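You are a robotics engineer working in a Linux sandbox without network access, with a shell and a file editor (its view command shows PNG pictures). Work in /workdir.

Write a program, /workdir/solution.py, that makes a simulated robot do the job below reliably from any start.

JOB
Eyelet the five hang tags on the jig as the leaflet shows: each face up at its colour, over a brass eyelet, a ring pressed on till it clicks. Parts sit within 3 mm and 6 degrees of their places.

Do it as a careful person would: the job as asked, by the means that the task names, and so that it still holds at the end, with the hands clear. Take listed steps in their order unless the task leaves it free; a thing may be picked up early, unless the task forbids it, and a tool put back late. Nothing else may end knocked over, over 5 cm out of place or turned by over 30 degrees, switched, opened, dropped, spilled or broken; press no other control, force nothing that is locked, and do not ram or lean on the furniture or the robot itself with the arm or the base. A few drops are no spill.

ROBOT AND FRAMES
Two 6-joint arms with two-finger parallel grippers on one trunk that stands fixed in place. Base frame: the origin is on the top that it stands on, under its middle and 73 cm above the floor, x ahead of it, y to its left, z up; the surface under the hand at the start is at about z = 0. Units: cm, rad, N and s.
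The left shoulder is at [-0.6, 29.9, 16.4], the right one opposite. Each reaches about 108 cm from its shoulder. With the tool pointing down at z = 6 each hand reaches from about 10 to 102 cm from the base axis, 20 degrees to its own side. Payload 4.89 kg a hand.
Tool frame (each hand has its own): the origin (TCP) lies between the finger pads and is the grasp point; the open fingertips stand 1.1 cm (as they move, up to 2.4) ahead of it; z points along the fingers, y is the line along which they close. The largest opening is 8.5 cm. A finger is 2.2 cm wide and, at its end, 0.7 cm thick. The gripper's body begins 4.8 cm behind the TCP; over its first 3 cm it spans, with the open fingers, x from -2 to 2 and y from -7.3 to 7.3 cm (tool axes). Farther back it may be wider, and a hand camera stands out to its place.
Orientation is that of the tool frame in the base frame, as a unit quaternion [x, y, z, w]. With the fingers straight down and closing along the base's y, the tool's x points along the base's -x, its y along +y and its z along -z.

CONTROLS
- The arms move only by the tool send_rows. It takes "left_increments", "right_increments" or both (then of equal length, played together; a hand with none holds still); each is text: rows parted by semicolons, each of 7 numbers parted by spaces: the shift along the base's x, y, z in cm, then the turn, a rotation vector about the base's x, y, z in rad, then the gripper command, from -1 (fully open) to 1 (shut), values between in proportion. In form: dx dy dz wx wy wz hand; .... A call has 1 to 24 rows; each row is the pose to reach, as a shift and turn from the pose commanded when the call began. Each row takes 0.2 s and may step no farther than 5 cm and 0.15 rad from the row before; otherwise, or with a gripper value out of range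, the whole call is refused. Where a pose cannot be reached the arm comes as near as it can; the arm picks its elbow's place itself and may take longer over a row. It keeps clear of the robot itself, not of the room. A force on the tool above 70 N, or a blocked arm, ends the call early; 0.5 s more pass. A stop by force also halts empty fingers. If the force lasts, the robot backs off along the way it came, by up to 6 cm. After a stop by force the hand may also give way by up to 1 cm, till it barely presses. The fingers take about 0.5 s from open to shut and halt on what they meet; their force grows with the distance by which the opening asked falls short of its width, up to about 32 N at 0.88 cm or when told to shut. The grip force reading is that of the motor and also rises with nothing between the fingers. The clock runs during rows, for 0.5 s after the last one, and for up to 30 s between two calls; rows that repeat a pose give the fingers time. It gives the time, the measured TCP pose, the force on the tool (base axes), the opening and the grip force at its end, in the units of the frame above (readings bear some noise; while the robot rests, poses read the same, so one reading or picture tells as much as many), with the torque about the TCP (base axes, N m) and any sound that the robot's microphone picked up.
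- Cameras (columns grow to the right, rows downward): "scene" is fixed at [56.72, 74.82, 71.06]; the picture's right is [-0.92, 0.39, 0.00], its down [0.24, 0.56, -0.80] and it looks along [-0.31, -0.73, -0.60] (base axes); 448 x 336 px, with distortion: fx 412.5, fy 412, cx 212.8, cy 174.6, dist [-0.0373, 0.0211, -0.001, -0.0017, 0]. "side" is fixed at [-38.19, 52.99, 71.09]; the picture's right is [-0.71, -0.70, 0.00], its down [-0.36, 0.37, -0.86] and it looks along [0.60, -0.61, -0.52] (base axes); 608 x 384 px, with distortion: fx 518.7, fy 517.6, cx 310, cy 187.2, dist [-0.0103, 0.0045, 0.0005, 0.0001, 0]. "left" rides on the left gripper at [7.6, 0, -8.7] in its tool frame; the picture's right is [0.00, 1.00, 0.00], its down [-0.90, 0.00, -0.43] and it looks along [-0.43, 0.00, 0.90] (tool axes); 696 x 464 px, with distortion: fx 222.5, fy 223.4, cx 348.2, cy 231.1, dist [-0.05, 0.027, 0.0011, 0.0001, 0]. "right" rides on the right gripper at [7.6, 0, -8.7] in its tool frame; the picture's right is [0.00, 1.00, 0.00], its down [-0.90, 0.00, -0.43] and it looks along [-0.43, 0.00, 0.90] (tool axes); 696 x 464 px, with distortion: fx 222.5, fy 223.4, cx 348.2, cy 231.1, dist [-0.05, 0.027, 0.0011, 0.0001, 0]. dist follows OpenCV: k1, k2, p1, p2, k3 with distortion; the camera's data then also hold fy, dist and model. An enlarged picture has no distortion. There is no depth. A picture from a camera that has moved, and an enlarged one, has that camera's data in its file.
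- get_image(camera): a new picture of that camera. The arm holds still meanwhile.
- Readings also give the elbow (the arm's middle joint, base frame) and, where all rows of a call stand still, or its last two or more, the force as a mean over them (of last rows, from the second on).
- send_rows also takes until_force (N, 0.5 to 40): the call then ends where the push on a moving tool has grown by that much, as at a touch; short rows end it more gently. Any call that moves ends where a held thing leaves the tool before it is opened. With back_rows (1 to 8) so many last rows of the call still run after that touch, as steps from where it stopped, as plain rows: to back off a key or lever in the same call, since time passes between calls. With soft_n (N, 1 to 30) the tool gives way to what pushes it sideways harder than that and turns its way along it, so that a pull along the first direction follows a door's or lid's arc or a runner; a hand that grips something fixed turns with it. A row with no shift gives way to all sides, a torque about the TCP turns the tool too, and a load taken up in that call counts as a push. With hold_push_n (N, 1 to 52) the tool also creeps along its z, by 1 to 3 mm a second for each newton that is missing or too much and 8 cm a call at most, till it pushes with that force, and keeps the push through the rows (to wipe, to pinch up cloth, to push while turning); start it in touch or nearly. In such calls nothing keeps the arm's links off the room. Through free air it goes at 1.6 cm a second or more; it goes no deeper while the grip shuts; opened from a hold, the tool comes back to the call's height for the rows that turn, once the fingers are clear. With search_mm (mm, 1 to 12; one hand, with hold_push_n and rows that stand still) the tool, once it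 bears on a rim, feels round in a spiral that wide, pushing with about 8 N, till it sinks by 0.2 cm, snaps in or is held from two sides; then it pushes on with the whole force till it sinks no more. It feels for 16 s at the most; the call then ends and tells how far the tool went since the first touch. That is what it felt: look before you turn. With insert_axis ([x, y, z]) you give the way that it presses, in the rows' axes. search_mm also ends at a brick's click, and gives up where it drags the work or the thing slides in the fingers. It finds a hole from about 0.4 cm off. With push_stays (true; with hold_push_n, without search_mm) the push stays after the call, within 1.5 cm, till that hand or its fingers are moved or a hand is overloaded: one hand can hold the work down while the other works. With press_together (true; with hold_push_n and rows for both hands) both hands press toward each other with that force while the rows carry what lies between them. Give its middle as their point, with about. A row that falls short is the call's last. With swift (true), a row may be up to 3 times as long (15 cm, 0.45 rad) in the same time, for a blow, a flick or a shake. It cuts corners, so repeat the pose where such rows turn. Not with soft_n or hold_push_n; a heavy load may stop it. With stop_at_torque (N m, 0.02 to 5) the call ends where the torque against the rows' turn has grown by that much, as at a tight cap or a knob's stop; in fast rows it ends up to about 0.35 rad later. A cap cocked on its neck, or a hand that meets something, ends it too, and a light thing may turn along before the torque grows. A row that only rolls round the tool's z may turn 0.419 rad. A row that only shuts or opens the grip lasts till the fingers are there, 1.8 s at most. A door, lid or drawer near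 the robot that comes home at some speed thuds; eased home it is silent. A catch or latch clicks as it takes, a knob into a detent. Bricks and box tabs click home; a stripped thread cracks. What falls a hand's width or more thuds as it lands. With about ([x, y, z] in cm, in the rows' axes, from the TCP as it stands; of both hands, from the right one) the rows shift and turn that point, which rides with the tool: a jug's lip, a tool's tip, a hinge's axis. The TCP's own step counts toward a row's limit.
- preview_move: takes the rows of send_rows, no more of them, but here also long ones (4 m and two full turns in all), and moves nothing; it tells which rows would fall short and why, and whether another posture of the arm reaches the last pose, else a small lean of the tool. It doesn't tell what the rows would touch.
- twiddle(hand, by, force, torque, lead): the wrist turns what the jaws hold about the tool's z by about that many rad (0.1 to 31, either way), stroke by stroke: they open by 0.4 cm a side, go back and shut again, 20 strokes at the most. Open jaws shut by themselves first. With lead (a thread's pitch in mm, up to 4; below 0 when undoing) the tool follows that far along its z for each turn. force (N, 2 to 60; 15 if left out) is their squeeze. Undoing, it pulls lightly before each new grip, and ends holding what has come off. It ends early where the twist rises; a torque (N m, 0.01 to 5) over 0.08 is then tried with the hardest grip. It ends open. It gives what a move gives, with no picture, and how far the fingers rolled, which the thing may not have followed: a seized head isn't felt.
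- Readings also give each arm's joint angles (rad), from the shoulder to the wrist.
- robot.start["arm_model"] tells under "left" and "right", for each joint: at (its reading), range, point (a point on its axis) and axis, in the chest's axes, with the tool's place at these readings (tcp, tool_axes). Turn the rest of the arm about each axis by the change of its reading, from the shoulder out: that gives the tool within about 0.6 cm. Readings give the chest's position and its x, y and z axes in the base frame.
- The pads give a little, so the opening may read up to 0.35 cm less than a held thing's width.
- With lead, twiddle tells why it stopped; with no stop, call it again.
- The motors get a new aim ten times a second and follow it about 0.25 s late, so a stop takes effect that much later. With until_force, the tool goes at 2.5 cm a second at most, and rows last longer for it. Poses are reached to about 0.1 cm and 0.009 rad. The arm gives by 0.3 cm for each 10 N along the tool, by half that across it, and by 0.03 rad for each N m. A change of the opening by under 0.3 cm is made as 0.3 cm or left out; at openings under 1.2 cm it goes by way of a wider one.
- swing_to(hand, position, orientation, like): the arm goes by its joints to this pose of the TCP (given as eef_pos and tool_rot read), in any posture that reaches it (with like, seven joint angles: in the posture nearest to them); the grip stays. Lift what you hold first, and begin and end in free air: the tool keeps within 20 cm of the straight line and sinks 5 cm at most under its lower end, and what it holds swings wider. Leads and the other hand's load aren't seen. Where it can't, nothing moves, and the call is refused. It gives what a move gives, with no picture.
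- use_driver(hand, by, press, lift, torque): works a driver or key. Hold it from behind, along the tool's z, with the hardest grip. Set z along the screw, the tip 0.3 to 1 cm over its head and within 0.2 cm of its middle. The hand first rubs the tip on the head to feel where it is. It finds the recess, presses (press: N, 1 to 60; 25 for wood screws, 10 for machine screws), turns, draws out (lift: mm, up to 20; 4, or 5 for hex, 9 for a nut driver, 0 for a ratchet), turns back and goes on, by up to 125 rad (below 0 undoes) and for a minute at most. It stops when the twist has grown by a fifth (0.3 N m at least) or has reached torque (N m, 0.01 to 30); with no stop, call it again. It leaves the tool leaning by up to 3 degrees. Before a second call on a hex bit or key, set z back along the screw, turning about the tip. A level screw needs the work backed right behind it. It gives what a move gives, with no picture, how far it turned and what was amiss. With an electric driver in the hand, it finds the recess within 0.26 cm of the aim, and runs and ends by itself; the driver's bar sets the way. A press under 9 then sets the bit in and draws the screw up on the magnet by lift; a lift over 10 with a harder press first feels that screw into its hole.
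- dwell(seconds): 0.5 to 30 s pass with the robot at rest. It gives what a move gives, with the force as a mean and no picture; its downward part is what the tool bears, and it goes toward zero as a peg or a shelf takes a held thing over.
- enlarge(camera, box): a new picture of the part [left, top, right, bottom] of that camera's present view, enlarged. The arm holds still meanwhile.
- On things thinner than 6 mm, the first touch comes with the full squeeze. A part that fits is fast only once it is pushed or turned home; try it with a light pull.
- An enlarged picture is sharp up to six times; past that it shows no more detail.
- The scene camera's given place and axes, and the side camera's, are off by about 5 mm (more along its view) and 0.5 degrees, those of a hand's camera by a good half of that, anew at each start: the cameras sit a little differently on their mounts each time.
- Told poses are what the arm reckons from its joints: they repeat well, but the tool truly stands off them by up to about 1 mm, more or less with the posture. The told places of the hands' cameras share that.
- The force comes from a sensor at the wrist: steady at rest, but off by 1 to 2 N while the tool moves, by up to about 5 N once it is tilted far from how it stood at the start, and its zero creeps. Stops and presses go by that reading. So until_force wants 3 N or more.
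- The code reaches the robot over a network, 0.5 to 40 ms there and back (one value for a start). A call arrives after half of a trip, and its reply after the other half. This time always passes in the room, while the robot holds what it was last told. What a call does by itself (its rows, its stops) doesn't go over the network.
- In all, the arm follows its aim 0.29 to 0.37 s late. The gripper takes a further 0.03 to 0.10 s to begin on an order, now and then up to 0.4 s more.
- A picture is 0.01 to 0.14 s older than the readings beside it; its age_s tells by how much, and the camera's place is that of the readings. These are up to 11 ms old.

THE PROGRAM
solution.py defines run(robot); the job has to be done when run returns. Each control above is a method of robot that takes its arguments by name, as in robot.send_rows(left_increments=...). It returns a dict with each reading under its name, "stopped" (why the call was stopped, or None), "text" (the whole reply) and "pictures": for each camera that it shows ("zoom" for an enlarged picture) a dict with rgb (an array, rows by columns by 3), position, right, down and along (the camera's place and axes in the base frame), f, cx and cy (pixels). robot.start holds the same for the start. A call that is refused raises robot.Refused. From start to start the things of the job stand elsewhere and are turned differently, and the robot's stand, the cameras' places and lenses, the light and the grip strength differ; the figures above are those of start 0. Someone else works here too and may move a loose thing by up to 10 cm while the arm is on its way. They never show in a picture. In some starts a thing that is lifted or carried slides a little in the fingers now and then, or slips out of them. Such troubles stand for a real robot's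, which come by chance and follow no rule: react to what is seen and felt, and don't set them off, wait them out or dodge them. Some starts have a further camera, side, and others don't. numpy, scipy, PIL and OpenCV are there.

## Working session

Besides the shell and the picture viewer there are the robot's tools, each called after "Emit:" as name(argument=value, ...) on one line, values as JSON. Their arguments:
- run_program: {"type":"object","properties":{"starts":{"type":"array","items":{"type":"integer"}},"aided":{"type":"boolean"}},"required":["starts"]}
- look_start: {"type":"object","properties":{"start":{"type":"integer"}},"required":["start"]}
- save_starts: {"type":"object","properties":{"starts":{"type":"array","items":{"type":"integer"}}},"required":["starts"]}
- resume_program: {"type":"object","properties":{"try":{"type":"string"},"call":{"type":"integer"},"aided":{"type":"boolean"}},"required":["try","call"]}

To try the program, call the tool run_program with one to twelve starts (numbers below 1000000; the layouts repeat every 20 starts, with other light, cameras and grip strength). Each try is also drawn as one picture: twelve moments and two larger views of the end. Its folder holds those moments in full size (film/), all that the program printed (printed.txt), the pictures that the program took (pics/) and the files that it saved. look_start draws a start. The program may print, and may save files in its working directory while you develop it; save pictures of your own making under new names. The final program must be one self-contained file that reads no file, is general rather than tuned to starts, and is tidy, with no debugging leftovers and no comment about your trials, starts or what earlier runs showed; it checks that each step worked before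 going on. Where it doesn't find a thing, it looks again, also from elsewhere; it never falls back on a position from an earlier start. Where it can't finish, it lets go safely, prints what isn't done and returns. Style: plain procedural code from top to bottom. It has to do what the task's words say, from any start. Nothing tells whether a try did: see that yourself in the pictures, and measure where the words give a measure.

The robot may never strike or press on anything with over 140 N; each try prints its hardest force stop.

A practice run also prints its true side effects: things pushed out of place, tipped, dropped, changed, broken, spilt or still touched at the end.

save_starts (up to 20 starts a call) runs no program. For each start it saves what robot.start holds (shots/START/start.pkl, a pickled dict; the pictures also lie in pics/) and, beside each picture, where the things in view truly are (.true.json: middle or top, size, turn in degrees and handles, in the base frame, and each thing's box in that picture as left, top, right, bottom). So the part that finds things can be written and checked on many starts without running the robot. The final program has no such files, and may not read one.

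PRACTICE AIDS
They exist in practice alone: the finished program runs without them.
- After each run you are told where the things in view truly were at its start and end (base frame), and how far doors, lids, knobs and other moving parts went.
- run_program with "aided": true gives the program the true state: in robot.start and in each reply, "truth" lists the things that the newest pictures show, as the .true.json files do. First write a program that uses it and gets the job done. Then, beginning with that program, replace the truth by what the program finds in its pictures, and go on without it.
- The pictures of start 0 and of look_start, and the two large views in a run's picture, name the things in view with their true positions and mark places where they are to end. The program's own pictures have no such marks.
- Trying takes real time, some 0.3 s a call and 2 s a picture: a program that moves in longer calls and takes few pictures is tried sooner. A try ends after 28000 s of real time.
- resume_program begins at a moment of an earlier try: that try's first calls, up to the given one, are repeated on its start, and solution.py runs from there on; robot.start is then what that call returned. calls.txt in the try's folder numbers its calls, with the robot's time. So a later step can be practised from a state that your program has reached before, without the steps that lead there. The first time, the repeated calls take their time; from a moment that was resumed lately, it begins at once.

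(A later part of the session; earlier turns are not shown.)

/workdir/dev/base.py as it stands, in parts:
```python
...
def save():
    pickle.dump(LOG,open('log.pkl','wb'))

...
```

View /workdir/runs/033_start407/film.png

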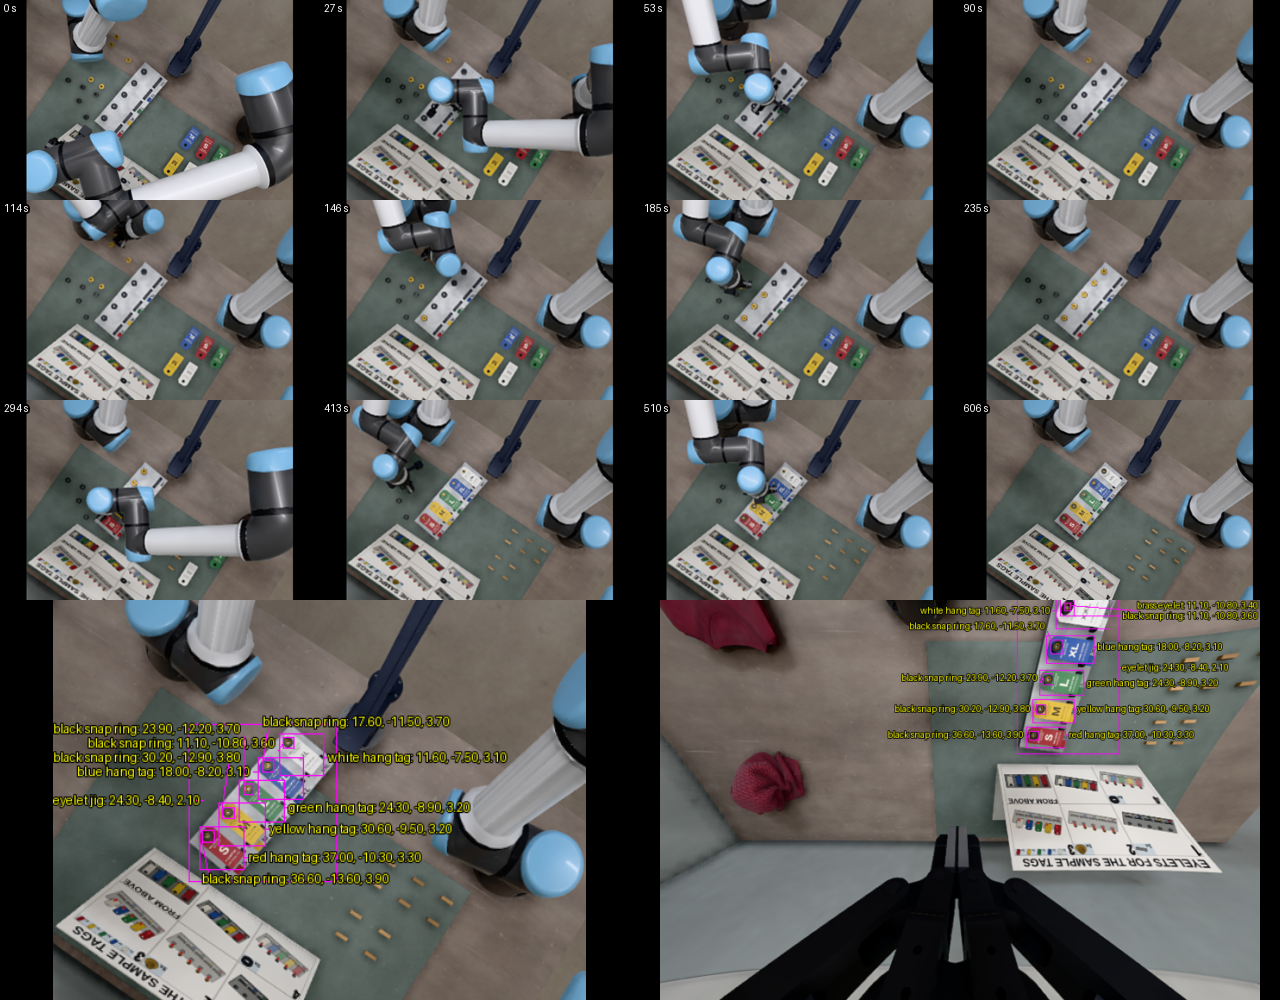

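Emit:
run_program(starts=[410,411,412,413,414,415,416,417,418,419])

```text
start 410: the program ran to its end; ended at 616 s after 493 calls; force stops 0; side effects: none; picture: runs/034_start410/film.png
truly, at the start (base frame, cm): eyelet jig middle [25.6, 10.2, 2.1], turned 5.0 degrees; brass eyelet middle [16.8, -14.6, 1.2], turned -105.0 degrees; red hang tag middle [23.8, 33.2, 1.6], turned -87.0 degrees; brass eyelet middle [3.1, -13.1, 0.6], turned -162.0 degrees; yellow hang tag middle [36.8, 26.0, 1.6], turned -92.0 degrees; brass eyelet middle [17.5, -30.0, 1.2], turned 115.0 degrees; green hang tag middle [23.8, 40.4, 1.6], turned -88.0 degrees; brass eyelet middle [25.2, -18.0, 1.2], turned -90.0 degrees; blue hang tag middle [23.8, 26.0, 1.6], turned -93.0 degrees; brass eyelet middle [26.1, -24.2, 1.2], turned 138.0 degrees; white hang tag middle [36.8, 33.2, 1.6], turned -89.0 degrees; black snap ring middle [32.3, -17.5, 1.1], turned -90.0 degrees; black snap ring middle [31.1, -25.1, 1.1], turned -93.0 degrees; black snap ring middle [33.0, -34.2, 1.1], turned 89.0 degrees; black snap ring middle [41.9, -15.9, 1.1], turned 85.0 degrees; black snap ring middle [39.8, -24.3, 1.1], turned -67.0 degrees
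truly, at the end (base frame, cm): eyelet jig middle [25.6, 10.2, 2.1], turned 5.0 degrees; brass eyelet middle [18.9, 13.5, 3.4], turned -79.0 degrees; red hang tag middle [12.8, 9.5, 3.1], turned 5.0 degrees; brass eyelet middle [12.5, 12.9, 3.4], turned -158.0 degrees; yellow hang tag middle [19.2, 10.1, 3.1], turned 5.0 degrees; brass eyelet middle [25.2, 14.0, 3.5], turned 150.0 degrees; green hang tag middle [25.5, 10.7, 3.2], turned 6.0 degrees; blue hang tag middle [31.8, 11.1, 3.2], turned 5.0 degrees; brass eyelet middle [37.9, 15.1, 3.6], turned 165.0 degrees; white hang tag middle [38.3, 11.6, 3.3], turned 6.0 degrees; black snap ring middle [25.2, 14.0, 3.7], turned -62.0 degrees; black snap ring middle [12.5, 12.9, 3.6], turned -20.0 degrees; black snap ring middle [18.9, 13.5, 3.7], turned -180.0 degrees; black snap ring middle [37.9, 15.1, 3.9], turned 112.0 degrees; black snap ring middle [31.6, 14.5, 3.8], turned -19.0 degrees

start 411: the program ran to its end; ended at 592 s after 453 calls; force stops 0; side effects: none; picture: runs/034_start411/film.png
truly, at the start (base frame, cm): eyelet jig middle [25.6, 2.1, 2.1], turned 2.0 degrees; brass eyelet middle [14.4, -22.0, 0.6], turned -8.0 degrees; red hang tag middle [23.8, 28.2, 1.6], turned -87.0 degrees; brass eyelet middle [15.4, -31.6, 1.1], turned 32.0 degrees; yellow hang tag middle [36.8, 21.0, 1.6], turned -92.0 degrees; brass eyelet middle [20.7, -39.6, 1.2], turned -126.0 degrees; green hang tag middle [23.8, 35.4, 1.6], turned -88.0 degrees; brass eyelet middle [22.9, -23.2, 1.2], turned -25.0 degrees; blue hang tag middle [23.8, 21.0, 1.6], turned -93.0 degrees; brass eyelet middle [26.3, -28.0, 1.2], turned -90.0 degrees; white hang tag middle [36.8, 28.2, 1.6], turned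 -89.0 degrees; black snap ring middle [31.6, -19.8, 1.1], turned 119.0 degrees; black snap ring middle [31.0, -29.9, 1.1], turned 92.0 degrees; black snap ring middle [30.1, -38.6, 1.1], turned 172.0 degrees; black snap ring middle [37.8, -22.5, 1.1], turned -90.0 degrees; black snap ring middle [41.3, -26.4, 1.1], turned -35.0 degrees
truly, at the end (base frame, cm): eyelet jig middle [25.6, 2.1, 2.1], turned 2.0 degrees; brass eyelet middle [19.0, 5.6, 3.4], turned -5.0 degrees; red hang tag middle [12.7, 2.0, 3.1], turned 2.0 degrees; brass eyelet middle [12.6, 5.4, 3.4], turned 9.0 degrees; yellow hang tag middle [19.2, 2.2, 3.1], turned 2.0 degrees; brass eyelet middle [25.4, 5.9, 3.5], turned -78.0 degrees; green hang tag middle [25.6, 2.5, 3.2], turned 3.0 degrees; brass eyelet middle [31.8, 6.2, 3.5], turned -1.0 degrees; blue hang tag middle [31.9, 2.7, 3.2], turned 3.0 degrees; brass eyelet middle [38.2, 6.5, 3.6], turned -43.0 degrees; white hang tag middle [38.4, 3.0, 3.3], turned 2.0 degrees; black snap ring middle [25.4, 5.9, 3.7], turned 144.0 degrees; black snap ring middle [38.2, 6.5, 3.9], turned 139.0 degrees; black snap ring middle [12.6, 5.4, 3.6], turned -96.0 degrees; black snap ring middle [19.0, 5.6, 3.7], turned -20.0 degrees; black snap ring middle [31.8, 6.2, 3.8], turned 13.0 degrees

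start 412: the program ran to its end; ended at 612 s after 462 calls; force stops 0; side effects: none; picture: runs/034_start412/film.png
truly, at the start (base frame, cm): eyelet jig middle [26.9, 1.8, 2.1], turned 148.0 degrees; brass eyelet middle [14.0, -23.0, 0.6], turned 35.0 degrees; red hang tag middle [28.8, 33.2, 1.6], turned -87.0 degrees; brass eyelet middle [21.5, -23.5, 1.2], turned -106.0 degrees; yellow hang tag middle [41.8, 26.0, 1.6], turned -92.0 degrees; brass eyelet middle [22.0, -32.5, 1.2], turned 92.0 degrees; green hang tag middle [28.8, 40.4, 1.6], turned -88.0 degrees; brass eyelet middle [31.3, -17.5, 1.2], turned -90.0 degrees; blue hang tag middle [28.8, 26.0, 1.6], turned -93.0 degrees; brass eyelet middle [31.3, -23.0, 1.2], turned -90.0 degrees; white hang tag middle [41.8, 33.2, 1.6], turned -89.0 degrees; black snap ring middle [37.3, -17.5, 1.1], turned -90.0 degrees; black snap ring middle [37.0, -28.4, 1.1], turned 7.0 degrees; black snap ring middle [34.6, -35.4, 1.1], turned -94.0 degrees; black snap ring middle [42.8, -17.5, 1.1], turned -90.0 degrees; black snap ring middle [42.0, -29.0, 1.1], turned 64.0 degrees
truly, at the end (base frame, cm): eyelet jig middle [26.9, 1.9, 2.1], turned 148.0 degrees; brass eyelet middle [35.8, -8.1, 3.6], turned 58.0 degrees; red hang tag middle [37.6, -5.1, 3.3], turned 148.0 degrees; brass eyelet middle [24.9, -1.3, 3.5], turned -70.0 degrees; yellow hang tag middle [32.2, -1.8, 3.2], turned 148.0 degrees; brass eyelet middle [14.0, 5.4, 3.3], turned 127.0 degrees; green hang tag middle [26.7, 1.6, 3.2], turned 148.0 degrees; brass eyelet middle [30.4, -4.7, 3.5], turned -77.0 degrees; blue hang tag middle [21.2, 4.9, 3.1], turned 149.0 degrees; brass eyelet middle [19.4, 2.0, 3.4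], turned -54.0 degrees; white hang tag middle [15.8, 8.3, 3.0], turned 149.0 degrees; black snap ring middle [30.4, -4.7, 3.8], turned -76.0 degrees; black snap ring middle [24.9, -1.3, 3.7], turned 65.0 degrees; black snap ring middle [35.8, -8.1, 3.9], turned -36.0 degrees; black snap ring middle [14.0, 5.4, 3.6], turned -54.0 degrees; black snap ring middle [19.4, 2.0, 3.6], turned 123.0 degrees

start 413: the program ran to its end; ended at 620 s after 473 calls; force stops 0; side effects: none; picture: runs/034_start413/film.png
truly, at the start (base frame, cm): eyelet jig middle [29.6, -1.0, 2.3], turned -90.0 degrees; brass eyelet middle [20.0, -23.3, 1.0], turned 133.0 degrees; red hang tag middle [28.8, 28.2, 1.6], turned -87.0 degrees; brass eyelet middle [21.5, -28.2, 1.2], turned -116.0 degrees; yellow hang tag middle [41.8, 21.0, 1.6], turned -92.0 degrees; brass eyelet middle [20.4, -34.0, 1.1], turned 59.0 degrees; green hang tag middle [28.8, 35.4, 1.6], turned -88.0 degrees; brass eyelet middle [30.4, -21.6, 1.2], turned 105.0 degrees; blue hang tag middle [28.8, 21.0, 1.6], turned -93.0 degrees; brass eyelet middle [31.5, -26.2, 1.2], turned -94.0 degrees; white hang tag middle [41.8, 28.2, 1.6], turned -89.0 degrees; black snap ring middle [37.3, -22.5, 1.1], turned -90.0 degrees; black snap ring middle [37.3, -28.0, 1.1], turned -90.0 degrees; black snap ring middle [37.5, -38.3, 1.1], turned -149.0 degrees; black snap ring middle [45.0, -24.0, 1.1], turned -124.0 degrees; black snap ring middle [42.8, -28.0, 1.1], turned -90.0 degrees
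truly, at the end (base frame, cm): eyelet jig middle [29.6, -1.0, 2.3], turned -90.0 degrees; brass eyelet middle [33.4, 11.8, 3.6], turned 134.0 degrees; red hang tag middle [30.0, 11.8, 3.3], turned -90.0 degrees; brass eyelet middle [33.4, -1.0, 3.6], turned -70.0 degrees; yellow hang tag middle [30.1, 5.3, 3.3], turned -90.0 degrees; brass eyelet middle [33.4, -13.8, 3.6], turned -40.0 degrees; green hang tag middle [30.0, -1.0, 3.3], turned -90.0 degrees; brass eyelet middle [33.4, 5.4, 3.6], turned 151.0 degrees; blue hang tag middle [30.0, -7.4, 3.3], turned -90.0 degrees; brass eyelet middle [33.5, -7.4, 3.6], turned -49.0 degrees; white hang tag middle [30.1, -13.9, 3.3], turned -90.0 degrees; black snap ring middle [33.4, 5.4, 3.9], turned -45.0 degrees; black snap ring middle [33.4, 11.8, 3.9], turned 0.0 degrees; black snap ring middle [33.4, -1.0, 3.9], turned -83.0 degrees; black snap ring middle [33.5, -7.4, 3.9], turned -124.0 degrees; black snap ring middle [33.4, -13.8, 3.9], turned -68.0 degrees

start 414: the program ran to its end; ended at 597 s after 474 calls; force stops 0; side effects: none; picture: runs/034_start414/film.png
truly, at the start (base frame, cm): eyelet jig middle [24.6, -1.0, 2.3], turned -90.0 degrees; brass eyelet middle [12.7, -24.1, 0.6], turned 160.0 degrees; red hang tag middle [23.8, 28.2, 1.6], turned -87.0 degrees; brass eyelet middle [20.8, -28.0, 1.2], turned -90.0 degrees; yellow hang tag middle [36.8, 21.0, 1.6], turned -92.0 degrees; brass eyelet middle [14.8, -34.5, 0.9], turned 166.0 degrees; green hang tag middle [23.8, 35.4, 1.6], turned -88.0 degrees; brass eyelet middle [26.3, -22.5, 1.2], turned -90.0 degrees; blue hang tag middle [23.8, 21.0, 1.6], turned -93.0 degrees; brass eyelet middle [25.4, -30.8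, 1.2], turned 13.0 degrees; white hang tag middle [36.8, 28.2, 1.6], turned -89.0 degrees; black snap ring middle [32.8, -21.2, 1.1], turned -160.0 degrees; black snap ring middle [32.3, -28.0, 1.1], turned -90.0 degrees; black snap ring middle [33.0, -36.3, 1.1], turned -29.0 degrees; black snap ring middle [34.8, -12.0, 1.1], turned -156.0 degrees; black snap ring middle [37.8, -28.0, 1.1], turned -90.0 degrees
truly, at the end (base frame, cm): eyelet jig middle [24.6, -1.0, 2.3], turned -90.0 degrees; brass eyelet middle [28.4, 5.4, 3.6], turned 158.0 degrees; red hang tag middle [25.0, 11.8, 3.3], turned -90.0 degrees; brass eyelet middle [28.5, -7.4, 3.6], turned -38.0 degrees; yellow hang tag middle [25.0, 5.4, 3.3], turned -90.0 degrees; brass eyelet middle [28.4, 11.8, 3.6], turned 162.0 degrees; green hang tag middle [25.1, -1.0, 3.3], turned -90.0 degrees; brass eyelet middle [28.4, -13.8, 3.6], turned -90.0 degrees; blue hang tag middle [25.1, -7.4, 3.3], turned -91.0 degrees; brass eyelet middle [28.5, -1.0, 3.6], turned 65.0 degrees; white hang tag middle [25.1, -13.8, 3.3], turned -90.0 degrees; black snap ring middle [28.5, -1.0, 3.9], turned -138.0 degrees; black snap ring middle [28.5, -7.4, 3.9], turned -46.0 degrees; black snap ring middle [28.4, 5.4, 3.9], turned 46.0 degrees; black snap ring middle [28.4, -13.8, 3.9], turned -156.0 degrees; black snap ring middle [28.4, 11.8, 3.9], turned -82.0 degrees

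start 415: the program ran to its end; ended at 657 s after 523 calls; force stops 0; side effects: none; picture: runs/034_start415/film.png
truly, at the start (base frame, cm): eyelet jig middle [24.6, -6.0, 2.3], turned -90.0 degrees; brass eyelet middle [20.8, -27.5, 1.2], turned -90.0 degrees; red hang tag middle [23.8, 23.2, 1.6], turned -87.0 degrees; brass eyelet middle [20.8, -33.0, 1.2], turned -90.0 degrees; yellow hang tag middle [36.8, 16.0, 1.6], turned -92.0 degrees; brass eyelet middle [16.6, -37.6, 1.2], turned -19.0 degrees; green hang tag middle [23.8, 30.4, 1.6], turned -88.0 degrees; brass eyelet middle [24.8, -25.9, 1.2], turned 26.0 degrees; blue hang tag middle [23.8, 16.0, 1.6], turned -93.0 degrees; brass eyelet middle [26.3, -33.0, 1.2], turned -90.0 degrees; white hang tag middle [36.8, 23.2, 1.6], turned -89.0 degrees; black snap ring middle [32.3, -27.5, 1.1], turned -90.0 degrees; black snap ring middle [32.3, -33.0, 1.1], turned -90.0 degrees; black snap ring middle [29.4, -45.6, 1.1], turned 135.0 degrees; black snap ring middle [36.4, -29.3, 1.1], turned 83.0 degrees; black snap ring middle [40.9, -34.0, 1.1], turned 41.0 degrees
truly, at the end (base frame, cm): eyelet jig middle [34.2, -6.6, 2.3], turned -95.0 degrees; brass eyelet middle [37.5, -13.3, 3.6], turned -92.0 degrees; red hang tag middle [35.6, 6.1, 3.3], turned -94.0 degrees; brass eyelet middle [38.5, -0.5, 3.6], turned -28.0 degrees; yellow hang tag middle [35.2, -0.3, 3.3], turned -94.0 degrees; brass eyelet middle [39.1, 5.9, 3.6], turned 63.0 degrees; green hang tag middle [34.7, -6.6, 3.3], turned -94.0 degrees; brass eyelet middle [37.0, -19.6, 3.6], turned 41.0 degrees; blue hang tag middle [34.1, -13.0, 3.3], turned -95.0 degrees; brass eyelet middle [38.0, -6.9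, 3.6], turned -59.0 degrees; white hang tag middle [33.6, -19.4, 3.3], turned -94.0 degrees; black snap ring middle [37.5, -13.3, 3.9], turned -72.0 degrees; black snap ring middle [38.0, -6.9, 3.9], turned -51.0 degrees; black snap ring middle [39.1, 5.9, 3.9], turned -139.0 degrees; black snap ring middle [38.5, -0.5, 3.9], turned 123.0 degrees; black snap ring middle [37.0, -19.6, 3.9], turned 59.0 degrees

start 416: the program ran to its end; ended at 602 s after 467 calls; force stops 0; side effects: none; picture: runs/034_start416/film.png
truly, at the start (base frame, cm): eyelet jig middle [29.2, 2.1, 2.1], turned -154.0 degrees; brass eyelet middle [14.3, -20.7, 0.6], turned 68.0 degrees; red hang tag middle [28.8, 33.2, 1.6], turned -87.0 degrees; brass eyelet middle [27.3, -19.5, 1.2], turned 42.0 degrees; yellow hang tag middle [41.8, 26.0, 1.6], turned -92.0 degrees; brass eyelet middle [22.2, -34.0, 1.2], turned 44.0 degrees; green hang tag middle [28.8, 40.4, 1.6], turned -88.0 degrees; brass eyelet middle [32.9, -16.8, 1.2], turned 175.0 degrees; blue hang tag middle [28.8, 26.0, 1.6], turned -93.0 degrees; brass eyelet middle [33.5, -24.3, 1.2], turned 31.0 degrees; white hang tag middle [41.8, 33.2, 1.6], turned -89.0 degrees; black snap ring middle [37.3, -17.5, 1.1], turned -90.0 degrees; black snap ring middle [37.3, -23.0, 1.1], turned -90.0 degrees; black snap ring middle [33.8, -38.0, 0.5], turned -79.0 degrees; black snap ring middle [47.1, -15.9, 1.1], turned 35.0 degrees; black snap ring middle [42.6, -32.0, 1.1], turned 7.0 degrees
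truly, at the end (base frame, cm): eyelet jig middle [29.2, 2.1, 2.1], turned -154.0 degrees; brass eyelet middle [42.3, 4.2, 3.6], turned 71.0 degrees; red hang tag middle [40.9, 7.3, 3.3], turned -154.0 degrees; brass eyelet middle [19.4, -6.9, 3.4], turned 69.0 degrees; yellow hang tag middle [35.1, 4.5, 3.2], turned -154.0 degrees; brass eyelet middle [36.6, 1.5, 3.6], turned 71.0 degrees; green hang tag middle [29.3, 1.7, 3.2], turned -154.0 degrees; brass eyelet middle [30.8, -1.3, 3.5], turned -157.0 degrees; blue hang tag middle [23.6, -1.1, 3.1], turned -154.0 degrees; brass eyelet middle [25.1, -4.2, 3.5], turned 78.0 degrees; white hang tag middle [17.9, -3.8, 3.1], turned -154.0 degrees; black snap ring middle [25.1, -4.2, 3.7], turned -64.0 degrees; black snap ring middle [36.6, 1.5, 3.8], turned -41.0 degrees; black snap ring middle [30.8, -1.3, 3.8], turned -20.0 degrees; black snap ring middle [42.3, 4.2, 3.9], turned 61.0 degrees; black snap ring middle [19.4, -6.9, 3.6], turned 55.0 degrees

start 417: the program ran to its end; ended at 589 s after 453 calls; force stops 0; side effects: none; picture: runs/034_start417/film.png
truly, at the start (base frame, cm): eyelet jig middle [28.1, 8.2, 2.1], turned -150.0 degrees; brass eyelet middle [23.4, -15.2, 1.2], turned 5.0 degrees; red hang tag middle [28.8, 33.2, 1.6], turned -87.0 degrees; brass eyelet middle [12.8, -25.5, 0.6], turned 131.0 degrees; yellow hang tag middle [41.8, 26.0, 1.6], turned -92.0 degrees; brass eyelet middle [17.3, -30.9, 0.6], turned 138.0 degrees; green hang tag middle [28.8, 40.4, 1.6], turned -88.0 degrees; brass eyelet middle [28.1, -18.1, 1.2], turned -113.0 degrees; blue hang tag middle [28.8, 26.0, 1.6], turned -93.0 degrees; brass eyelet middle [32.2, -21.6, 1.2],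 turned -36.0 degrees; white hang tag middle [41.8, 33.2, 1.6], turned -89.0 degrees; black snap ring middle [36.3, -17.4, 1.1], turned 0.0 degrees; black snap ring middle [37.3, -23.0, 1.1], turned -90.0 degrees; black snap ring middle [35.4, -33.5, 1.1], turned 52.0 degrees; black snap ring middle [47.4, -17.9, 1.1], turned -17.0 degrees; black snap ring middle [46.4, -23.7, 1.1], turned -43.0 degrees
truly, at the end (base frame, cm): eyelet jig middle [28.1, 8.3, 2.1], turned -150.0 degrees; brass eyelet middle [30.0, 5.0, 3.5], turned 33.0 degrees; red hang tag middle [39.3, 14.4, 3.3], turned -149.0 degrees; brass eyelet middle [41.1, 11.5, 3.7], turned 118.0 degrees; yellow hang tag middle [33.8, 11.1, 3.2], turned -149.0 degrees; brass eyelet middle [35.5, 8.3, 3.6], turned 166.0 degrees; green hang tag middle [28.3, 7.9, 3.2], turned -150.0 degrees; brass eyelet middle [24.5, 1.8, 3.5], turned -83.0 degrees; blue hang tag middle [22.8, 4.6, 3.1], turned -149.0 degrees; brass eyelet middle [19.0, -1.5, 3.4], turned -8.0 degrees; white hang tag middle [17.3, 1.4, 3.0], turned -149.0 degrees; black snap ring middle [30.0, 5.0, 3.8], turned 30.0 degrees; black snap ring middle [35.5, 8.3, 3.8], turned -37.0 degrees; black snap ring middle [41.1, 11.5, 3.9], turned 86.0 degrees; black snap ring middle [19.0, -1.5, 3.6], turned 14.0 degrees; black snap ring middle [24.5, 1.8, 3.7], turned 10.0 degrees

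start 418: the program ran to its end; ended at 564 s after 451 calls; force stops 0; side effects: none; picture: runs/034_start418/film.png
truly, at the start (base frame, cm): eyelet jig middle [24.6, -1.0, 2.3], turned -90.0 degrees; brass eyelet middle [19.3, -20.8, 1.2], turned -87.0 degrees; red hang tag middle [23.8, 28.2, 1.6], turned -87.0 degrees; brass eyelet middle [19.1, -25.5, 1.2], turned -46.0 degrees; yellow hang tag middle [36.8, 21.0, 1.6], turned -92.0 degrees; brass eyelet middle [18.9, -34.8, 1.2], turned -149.0 degrees; green hang tag middle [23.8, 35.4, 1.6], turned -88.0 degrees; brass eyelet middle [26.3, -22.5, 1.2], turned -90.0 degrees; blue hang tag middle [23.8, 21.0, 1.6], turned -93.0 degrees; brass eyelet middle [28.8, -27.6, 1.2], turned 2.0 degrees; white hang tag middle [36.8, 28.2, 1.6], turned -89.0 degrees; black snap ring middle [32.3, -22.5, 1.1], turned -90.0 degrees; black snap ring middle [32.3, -28.0, 1.1], turned -90.0 degrees; black snap ring middle [32.3, -33.5, 1.1], turned -90.0 degrees; black snap ring middle [39.9, -15.4, 1.1], turned -87.0 degrees; black snap ring middle [37.8, -28.0, 1.1], turned -90.0 degrees
truly, at the end (base frame, cm): eyelet jig middle [24.6, -1.0, 2.3], turned -90.0 degrees; brass eyelet middle [28.4, 5.5, 3.6], turned -110.0 degrees; red hang tag middle [25.1, 11.9, 3.3], turned -90.0 degrees; brass eyelet middle [28.4, -0.9, 3.6], turned -24.0 degrees; yellow hang tag middle [25.1, 5.4, 3.3], turned -90.0 degrees; brass eyelet middle [28.5, 11.8, 3.6], turned -126.0 degrees; green hang tag middle [25.0, -0.9, 3.3], turned -90.0 degrees; brass eyelet middle [28.4, -7.3, 3.6], turned -67.0 degrees; blue hang tag middle [25.0, -7.3, 3.3], turned -90.0 degrees; brass eyelet middle [28.5,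 -13.8, 3.6], turned 25.0 degrees; white hang tag middle [25.0, -13.8, 3.3], turned -90.0 degrees; black snap ring middle [28.5, 11.8, 3.9], turned -67.0 degrees; black snap ring middle [28.4, -0.9, 3.9], turned -46.0 degrees; black snap ring middle [28.4, 5.5, 3.9], turned -45.0 degrees; black snap ring middle [28.4, -7.3, 3.9], turned -64.0 degrees; black snap ring middle [28.5, -13.8, 3.9], turned -67.0 degrees

start 419: the program ran to its end; ended at 604 s after 480 calls; force stops 0; side effects: none; picture: runs/034_start419/film.png
truly, at the start (base frame, cm): eyelet jig middle [25.7, 1.5, 2.3], turned -139.0 degrees; brass eyelet middle [20.8, -22.5, 1.2], turned -90.0 degrees; red hang tag middle [23.8, 28.2, 1.6], turned -87.0 degrees; brass eyelet middle [16.9, -24.3, 1.2], turned -141.0 degrees; yellow hang tag middle [36.8, 21.0, 1.6], turned -92.0 degrees; brass eyelet middle [21.6, -29.6, 1.2], turned -24.0 degrees; green hang tag middle [23.8, 35.4, 1.6], turned -88.0 degrees; brass eyelet middle [26.3, -22.5, 1.2], turned -90.0 degrees; blue hang tag middle [23.8, 21.0, 1.6], turned -93.0 degrees; brass eyelet middle [26.3, -28.0, 1.2], turned -90.0 degrees; white hang tag middle [36.8, 28.2, 1.6], turned -89.0 degrees; black snap ring middle [32.3, -22.5, 1.1], turned -90.0 degrees; black snap ring middle [32.3, -28.0, 1.1], turned -90.0 degrees; black snap ring middle [28.3, -39.2, 1.1], turned 65.0 degrees; black snap ring middle [38.3, -19.0, 1.1], turned -16.0 degrees; black snap ring middle [36.7, -25.8, 1.1], turned 104.0 degrees
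truly, at the end (base frame, cm): eyelet jig middle [25.7, 1.5, 2.3], turned -139.0 degrees; brass eyelet middle [33.1, 2.8, 3.6], turned -94.0 degrees; red hang tag middle [35.7, 9.7, 3.3], turned -139.0 degrees; brass eyelet middle [37.9, 7.1, 3.6], turned -120.0 degrees; yellow hang tag middle [30.9, 5.5, 3.3], turned -138.0 degrees; brass eyelet middle [28.3, -1.4, 3.6], turned -6.0 degrees; green hang tag middle [26.1, 1.2, 3.3], turned -139.0 degrees; brass eyelet middle [23.4, -5.5, 3.6], turned -72.0 degrees; blue hang tag middle [21.3, -2.9, 3.3], turned -139.0 degrees; brass eyelet middle [18.6, -9.7, 3.6], turned -74.0 degrees; white hang tag middle [16.4, -7.2, 3.3], turned -139.0 degrees; black snap ring middle [33.1, 2.8, 3.9], turned -71.0 degrees; black snap ring middle [18.6, -9.7, 3.9], turned -79.0 degrees; black snap ring middle [37.9, 7.1, 3.9], turned 115.0 degrees; black snap ring middle [28.3, -1.4, 3.9], turned 4.0 degrees; black snap ring middle [23.4, -5.5, 3.9], turned 145.0 degrees
```

View /workdir/runs/034_start410/film.png

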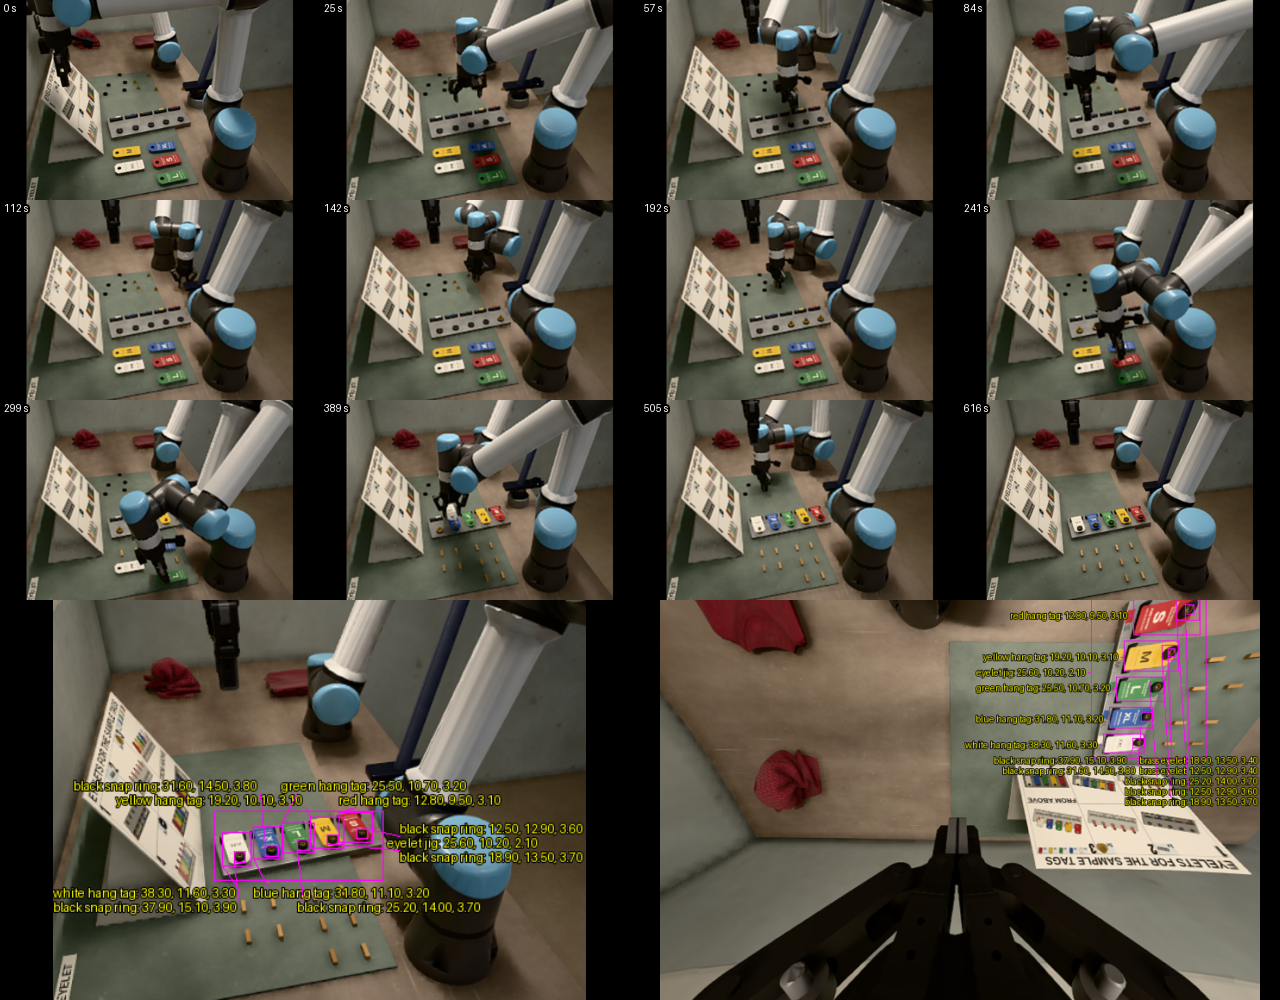

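View /workdir/runs/034_start415/film.png

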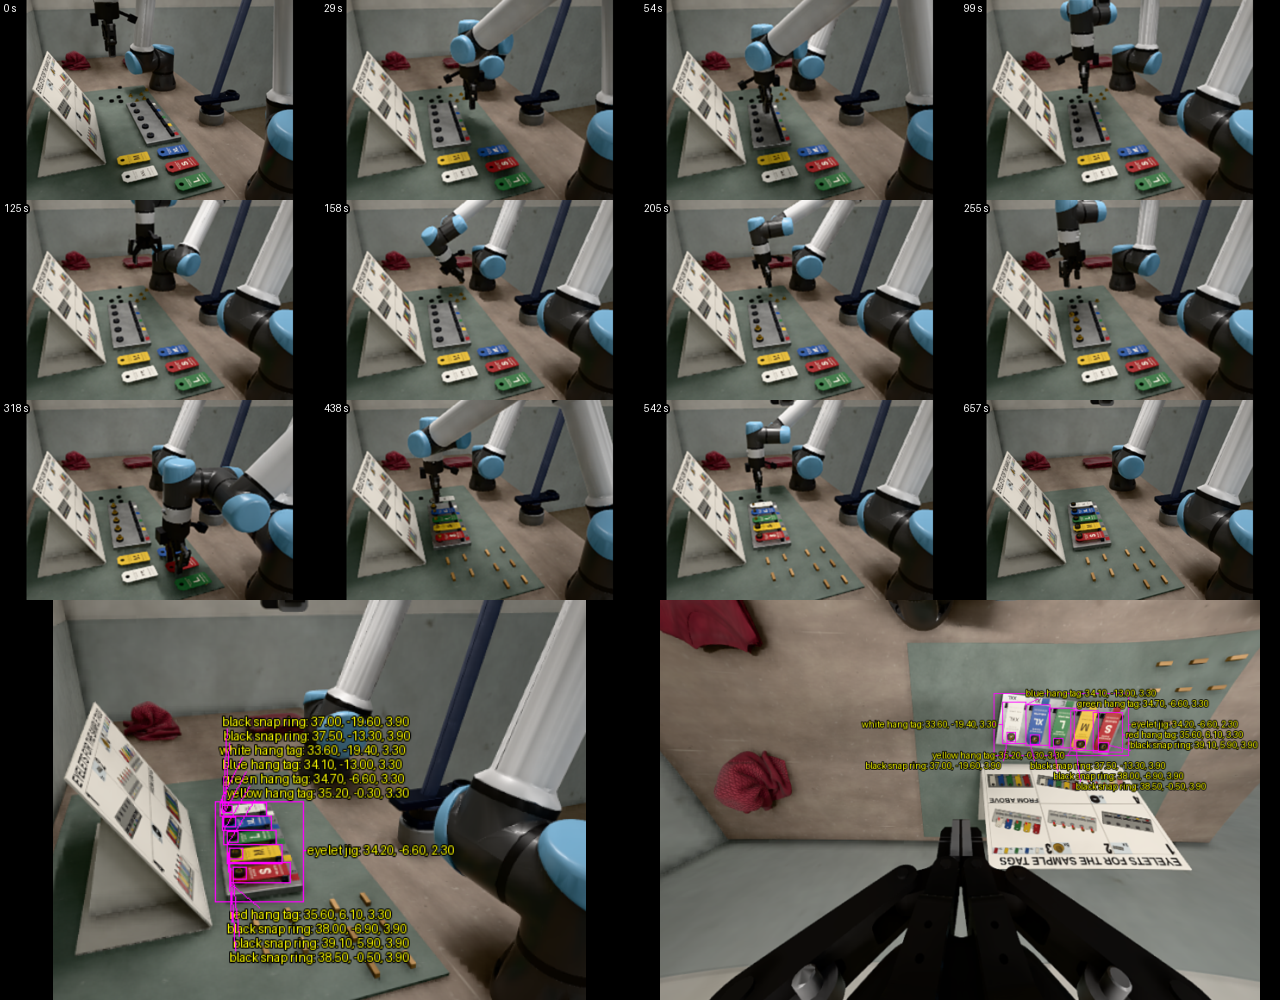

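```bash
cd /workdir; for d in runs/033_start40* runs/034_start41*; do echo -n "$(wc -c < $d/printed.txt) "; cmp -s $d/solution.py solution.py || echo -n "DIFF "; done; echo; ls runs/034_start410/film; ls runs/034_start410/pics | tail -24 | tr '\n' ' '; echo; for d in runs/033_start40* runs/034_start41*; do echo "$d enlarge $(grep -c enlarge $d/calls.txt) image $(grep -c get_image $d/calls.txt)"; done
```

```text
0 0 0 0 0 0 0 0 0 0 0 0 0 0 0 0 0 0 0 0 
00_0s.png
01_25s.png
02_57s.png
03_84s.png
04_112s.png
05_142s.png
06_192s.png
07_241s.png
08_299s.png
09_389s.png
10_505s.png
11_616s.png
475_zoom.json 475_zoom.png 483_right.json 483_right.png 484_zoom.json 484_zoom.png 485_zoom.json 485_zoom.png 491_zoom.json 491_zoom.png 494_zoom.json 494_zoom.png 508_zoom.json 508_zoom.png 516_right.json 516_right.png 517_zoom.json 517_zoom.png 518_zoom.json 518_zoom.png 525_zoom.json 525_zoom.png 528_zoom.json 528_zoom.png 
runs/033_start400 enlarge 87 image 33
runs/033_start401 enlarge 81 image 31
runs/033_start402 enlarge 87 image 33
runs/033_start403 enlarge 89 image 34
runs/033_start404 enlarge 84 image 31
runs/033_start405 enlarge 90 image 33
runs/033_start406 enlarge 82 image 31
runs/033_start407 enlarge 84 image 32
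runs/033_start408 enlarge 80 image 31
runs/033_start409 enlarge 82 image 30
runs/034_start410 enlarge 85 image 32
runs/034_start411 enlarge 82 image 31
runs/034_start412 enlarge 82 image 31
runs/034_start413 enlarge 88 image 33
runs/034_start414 enlarge 85 image 32
runs/034_start415 enlarge 90 image 41
runs/034_start416 enlarge 85 image 32
runs/034_start417 enlarge 86 image 31
runs/034_start418 enlarge 84 image 31
runs/034_start419 enlarge 89 image 33
```

```bash
cd /workdir; python3 - <<'E'
import json,glob,os,re
import numpy as np
from PIL import Image
for d in sorted(glob.glob('runs/033_start40*')+glob.glob('runs/034_start41*')):
    out=[]
    for f in sorted(glob.glob(d+'/pics/*_left.json')+glob.glob(d+'/pics/*_right.json')):
        j=json.load(open(f)); p=j['position']; n=int(os.path.basename(f)[:3])
        if abs(p[2]-25.7)<0.4 and n>0: out.append((n,os.path.basename(f)[4],[round(v) for v in p[:2]]))
    print(d[-3:],out)
ims=[Image.open('runs/034_start410/pics/%d_zoom.png'%n).convert('RGB').resize((464,309)) for n in (484,485,491,494)]
m=Image.new('RGB',(928,618))
for i,im in enumerate(ims): m.paste(im,((i%2)*464,(i//2)*309))
m.save('dev/m.png')
E
```

```text
400 [(63, 'r', [34, 1]), (119, 'r', [35, -36])]
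401 [(63, 'r', [32, 0])]
402 [(62, 'r', [37, 7]), (107, 'r', [23, -18])]
403 [(62, 'r', [35, 5])]
404 [(63, 'r', [37, 10])]
405 [(63, 'r', [37, 9]), (141, 'r', [33, -12])]
406 [(62, 'r', [32, -1])]
407 [(397, 'r', [37, -27])]
408 [(62, 'r', [32, -1])]
409 [(63, 'r', [35, -13])]
410 [(63, 'r', [33, 11])]
411 []
412 [(64, 'r', [34, 2])]
413 [(63, 'r', [37, -1]), (103, 'r', [34, -35])]
414 [(63, 'r', [32, -1]), (353, 'r', [44, -28])]
415 [(82, 'r', [41, -8]), (135, 'r', [35, -38]), (236, 'r', [44, -18])]
416 [(117, 'r', [23, -18])]
417 []
418 [(33, 'l', [32, -1]), (63, 'r', [32, -1])]
419 [(33, 'l', [33, 2]), (63, 'r', [33, 2]), (205, 'r', [34, -32]), (491, 'r', [37, -34])]
```

View /workdir/dev/m.png

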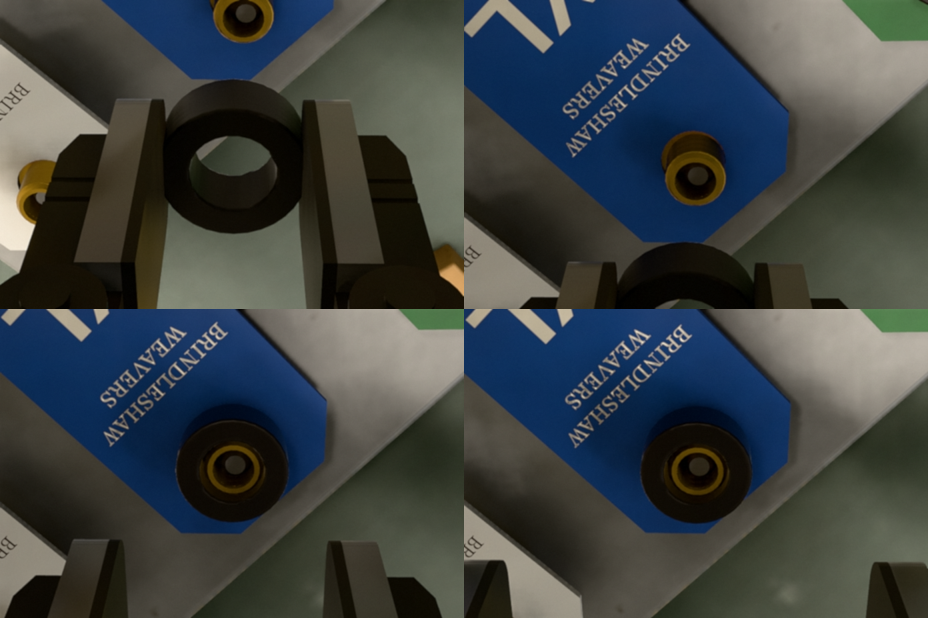

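```bash
cd /workdir; python3 - <<'E'
import json,glob,os
from PIL import Image, ImageDraw
ev=[(400,119),(402,107),(405,141),(407,397),(413,103),(414,353),(415,135),(415,236),(416,117),(419,205),(419,491)]
W,H=232,155
m=Image.new('RGB',(W*6,H*6))
for k,(s,n) in enumerate(ev):
    d=glob.glob('runs/03[34]_start%d'%s)[0]
    pics=sorted(p for p in glob.glob(d+'/pics/*.png'))
    num=lambda p:int(os.path.basename(p)[:3])
    before=[p for p in pics if num(p)<n][-2:]
    after=[p for p in pics if num(p)>n][:1]
    print(s,n,[os.path.basename(p) for p in before+after])
    for i,p in enumerate(before+after):
        im=Image.open(p).convert('RGB').resize((W,H)); ImageDraw.Draw(im).text((3,3),'%d %s'%(s,os.path.basename(p)[:-4]),fill=(255,255,0))
        m.paste(im,(((k%2)*3+i)*W,(k//2)*H))
m.save('dev/m.png')
E
```

```text
400 119 ['099_zoom.png', '108_zoom.png', '120_zoom.png']
402 107 ['098_zoom.png', '103_zoom.png', '108_zoom.png']
405 141 ['126_zoom.png', '130_zoom.png', '142_zoom.png']
407 397 ['338_zoom.png', '394_zoom.png', '398_zoom.png']
413 103 ['095_zoom.png', '099_zoom.png', '104_zoom.png']
414 353 ['335_zoom.png', '343_zoom.png', '354_zoom.png']
415 135 ['116_zoom.png', '125_zoom.png', '136_zoom.png']
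415 236 ['232_right.png', '233_zoom.png', '237_zoom.png']
416 117 ['100_zoom.png', '105_zoom.png', '118_zoom.png']
419 205 ['197_zoom.png', '201_zoom.png', '206_zoom.png']
419 491 ['469_zoom.png', '483_zoom.png', '492_zoom.png']
```

View /workdir/dev/m.png

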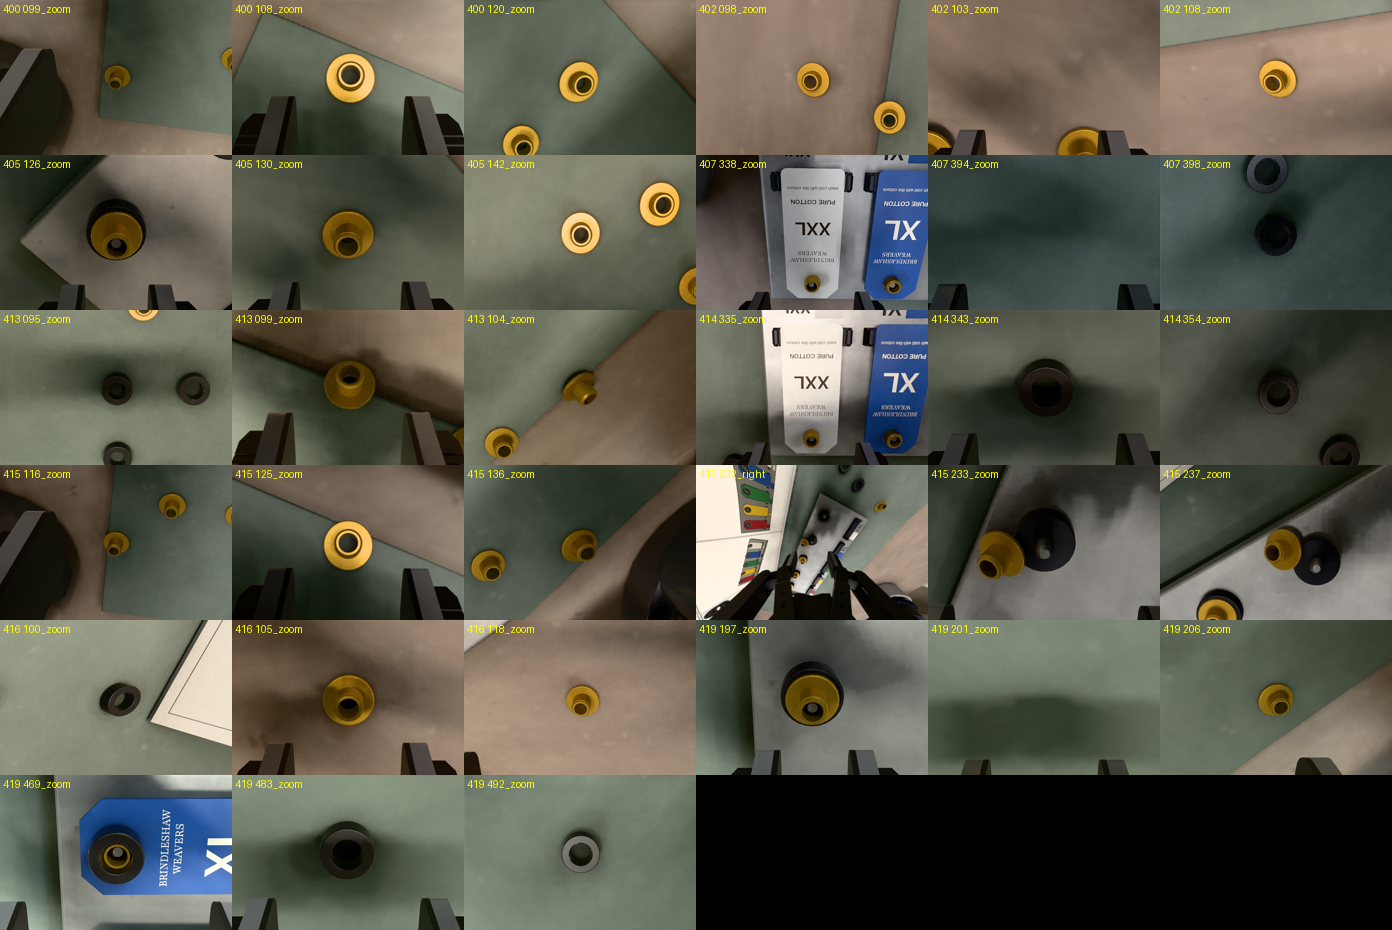

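```bash
cd /workdir; cp solution.py dev/solution_final.py; for e in 400:108:119 405:130:141 414:343:353 415:125:135 415:208:236 416:105:117 419:483:491; do IFS=: read s a b <<< "$e"; echo "== $s"; awk -v a=$a -v b=$b '$1>=a && $1<=b {printf "%s:%s:%s  ", $1,$2,substr($4,1,4)}' runs/03[34]_start$s/calls.txt; echo; done
cat > solution.py <<'E'
def run(robot):
    s = robot.start
    print({k: s[k] for k in s if k in ("t", "stopped", "heard", "right_eef_pos", "right_tool_rot", "right_width", "right_force", "right_grasp_force")})
E
```

```text
== 400
108:130.3:send  109:131.8:send  110:134.9:send  111:136.4:send  112:138.1:send  113:138.1:prev  114:142.6:send  115:142.6:get_  116:142.9:enla  117:143.1:enla  118:145.0:send  119:146.2:send  
== 405
130:158.4:send  131:158.4:prev  132:160.9:send  133:160.9:get_  134:161.2:enla  135:161.4:enla  136:162.9:send  137:164.1:send  138:166.9:send  139:168.3:send  140:170.0:send  141:170.0:enla  
== 414
343:433.3:send  344:434.4:send  345:435.4:send  346:437.1:send  347:438.5:send  348:438.8:prev  349:438.9:prev  350:443.9:send  351:444.0:enla  352:445.1:send  353:446.6:send  
== 415
125:150.9:send  126:152.3:send  127:155.2:send  128:156.7:send  129:158.3:send  130:158.4:prev  131:163.3:send  132:163.3:get_  133:163.6:enla  134:163.8:enla  135:165.9:send  
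== 415
208:255.1:enla  209:255.4:prev  210:255.4:prev  211:260.5:send  212:260.5:enla  213:261.7:send  214:263.1:send  215:266.0:send  216:267.5:send  217:269.1:send  218:269.2:prev  219:271.2:send  220:271.3:get_  221:271.8:enla  222:272.0:enla  223:273.5:send  224:274.7:send  225:277.4:send  226:278.9:send  227:280.5:send  228:280.5:enla  229:281.0:prev  230:281.0:prev  231:283.6:send  232:283.6:enla  233:284.8:send  234:286.2:send  235:289.3:send  236:290.8:send  
== 416
105:132.9:send  106:136.0:send  107:137.4:send  108:139.1:send  109:139.1:prev  110:142.8:send  111:142.8:get_  112:143.1:enla  113:143.3:enla  114:144.8:send  115:146.0:send  116:148.7:send  117:150.2:send  
== 419
```

```bash
cd /workdir; python3 - <<'E'
import glob,os
for s,a,b in [(400,108,119),(405,130,141),(414,343,353),(415,125,135),(415,215,236),(416,105,117),(419,483,491)]:
    d=glob.glob('runs/03[34]_start%d'%s)[0]
    calls=[l.split() for l in open(d+'/calls.txt')]
    shots=[c for c in calls if c[3] in('enlarge','get_image')]
    pics=[int(os.path.basename(p)[:3]) for p in sorted(glob.glob(d+'/pics/*.png')) if not os.path.basename(p).startswith('000')]
    m=dict(zip(pics,[int(c[0]) for c in shots]))
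    a=min(p for p in pics if p>=a)
    print(s,len(pics),len(shots),' '.join('%s:%s:%s'%(c[0],c[1],c[3][:4]) for c in calls if m[a]<=int(c[0])<=m[b]))
E
```

```text
400 120 120 92:106.9:enla 93:108.0:send 94:109.5:send 95:112.6:send 96:114.1:send 97:115.6:send 98:117.3:send 99:117.3:prev 100:121.8:send 101:121.9:get_
405 123 123 111:129.5:enla 112:130.6:send 113:132.1:send 114:135.1:send 115:136.6:send 116:138.0:send 117:139.7:send 118:139.7:prev 119:144.2:send 120:144.2:get_
414 117 117 305:381.5:enla 306:382.6:send 307:384.1:send 308:387.1:send 309:388.6:send 310:390.3:send 311:390.4:prev 312:391.5:send 313:391.6:prev 314:396.6:send 315:396.7:get_
415 131 131 107:130.5:enla 108:132.3:send 109:133.7:send 110:136.6:send 111:138.1:send 112:139.6:send 113:139.6:prev 114:144.1:send 115:144.1:get_
415 131 131 194:242.1:get_ 195:242.5:enla 196:242.7:enla 197:244.2:send 198:245.7:send 199:247.4:send 200:247.4:enla 201:247.5:prev 202:251.5:send 203:251.5:get_ 204:252.0:enla 205:252.0:prev 206:254.7:send 207:254.7:get_
416 117 117 88:108.3:enla 89:109.7:send 90:111.1:send 91:114.1:send 92:115.6:send 93:117.0:send 94:118.7:send 95:118.7:prev 96:122.9:send 97:124.6:send 98:124.6:get_
419 122 122 438:545.6:enla 439:546.8:send 440:548.2:send 441:551.3:send 442:552.8:send 443:554.3:send 444:554.3:prev 445:559.1:send 446:559.2:get_
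```

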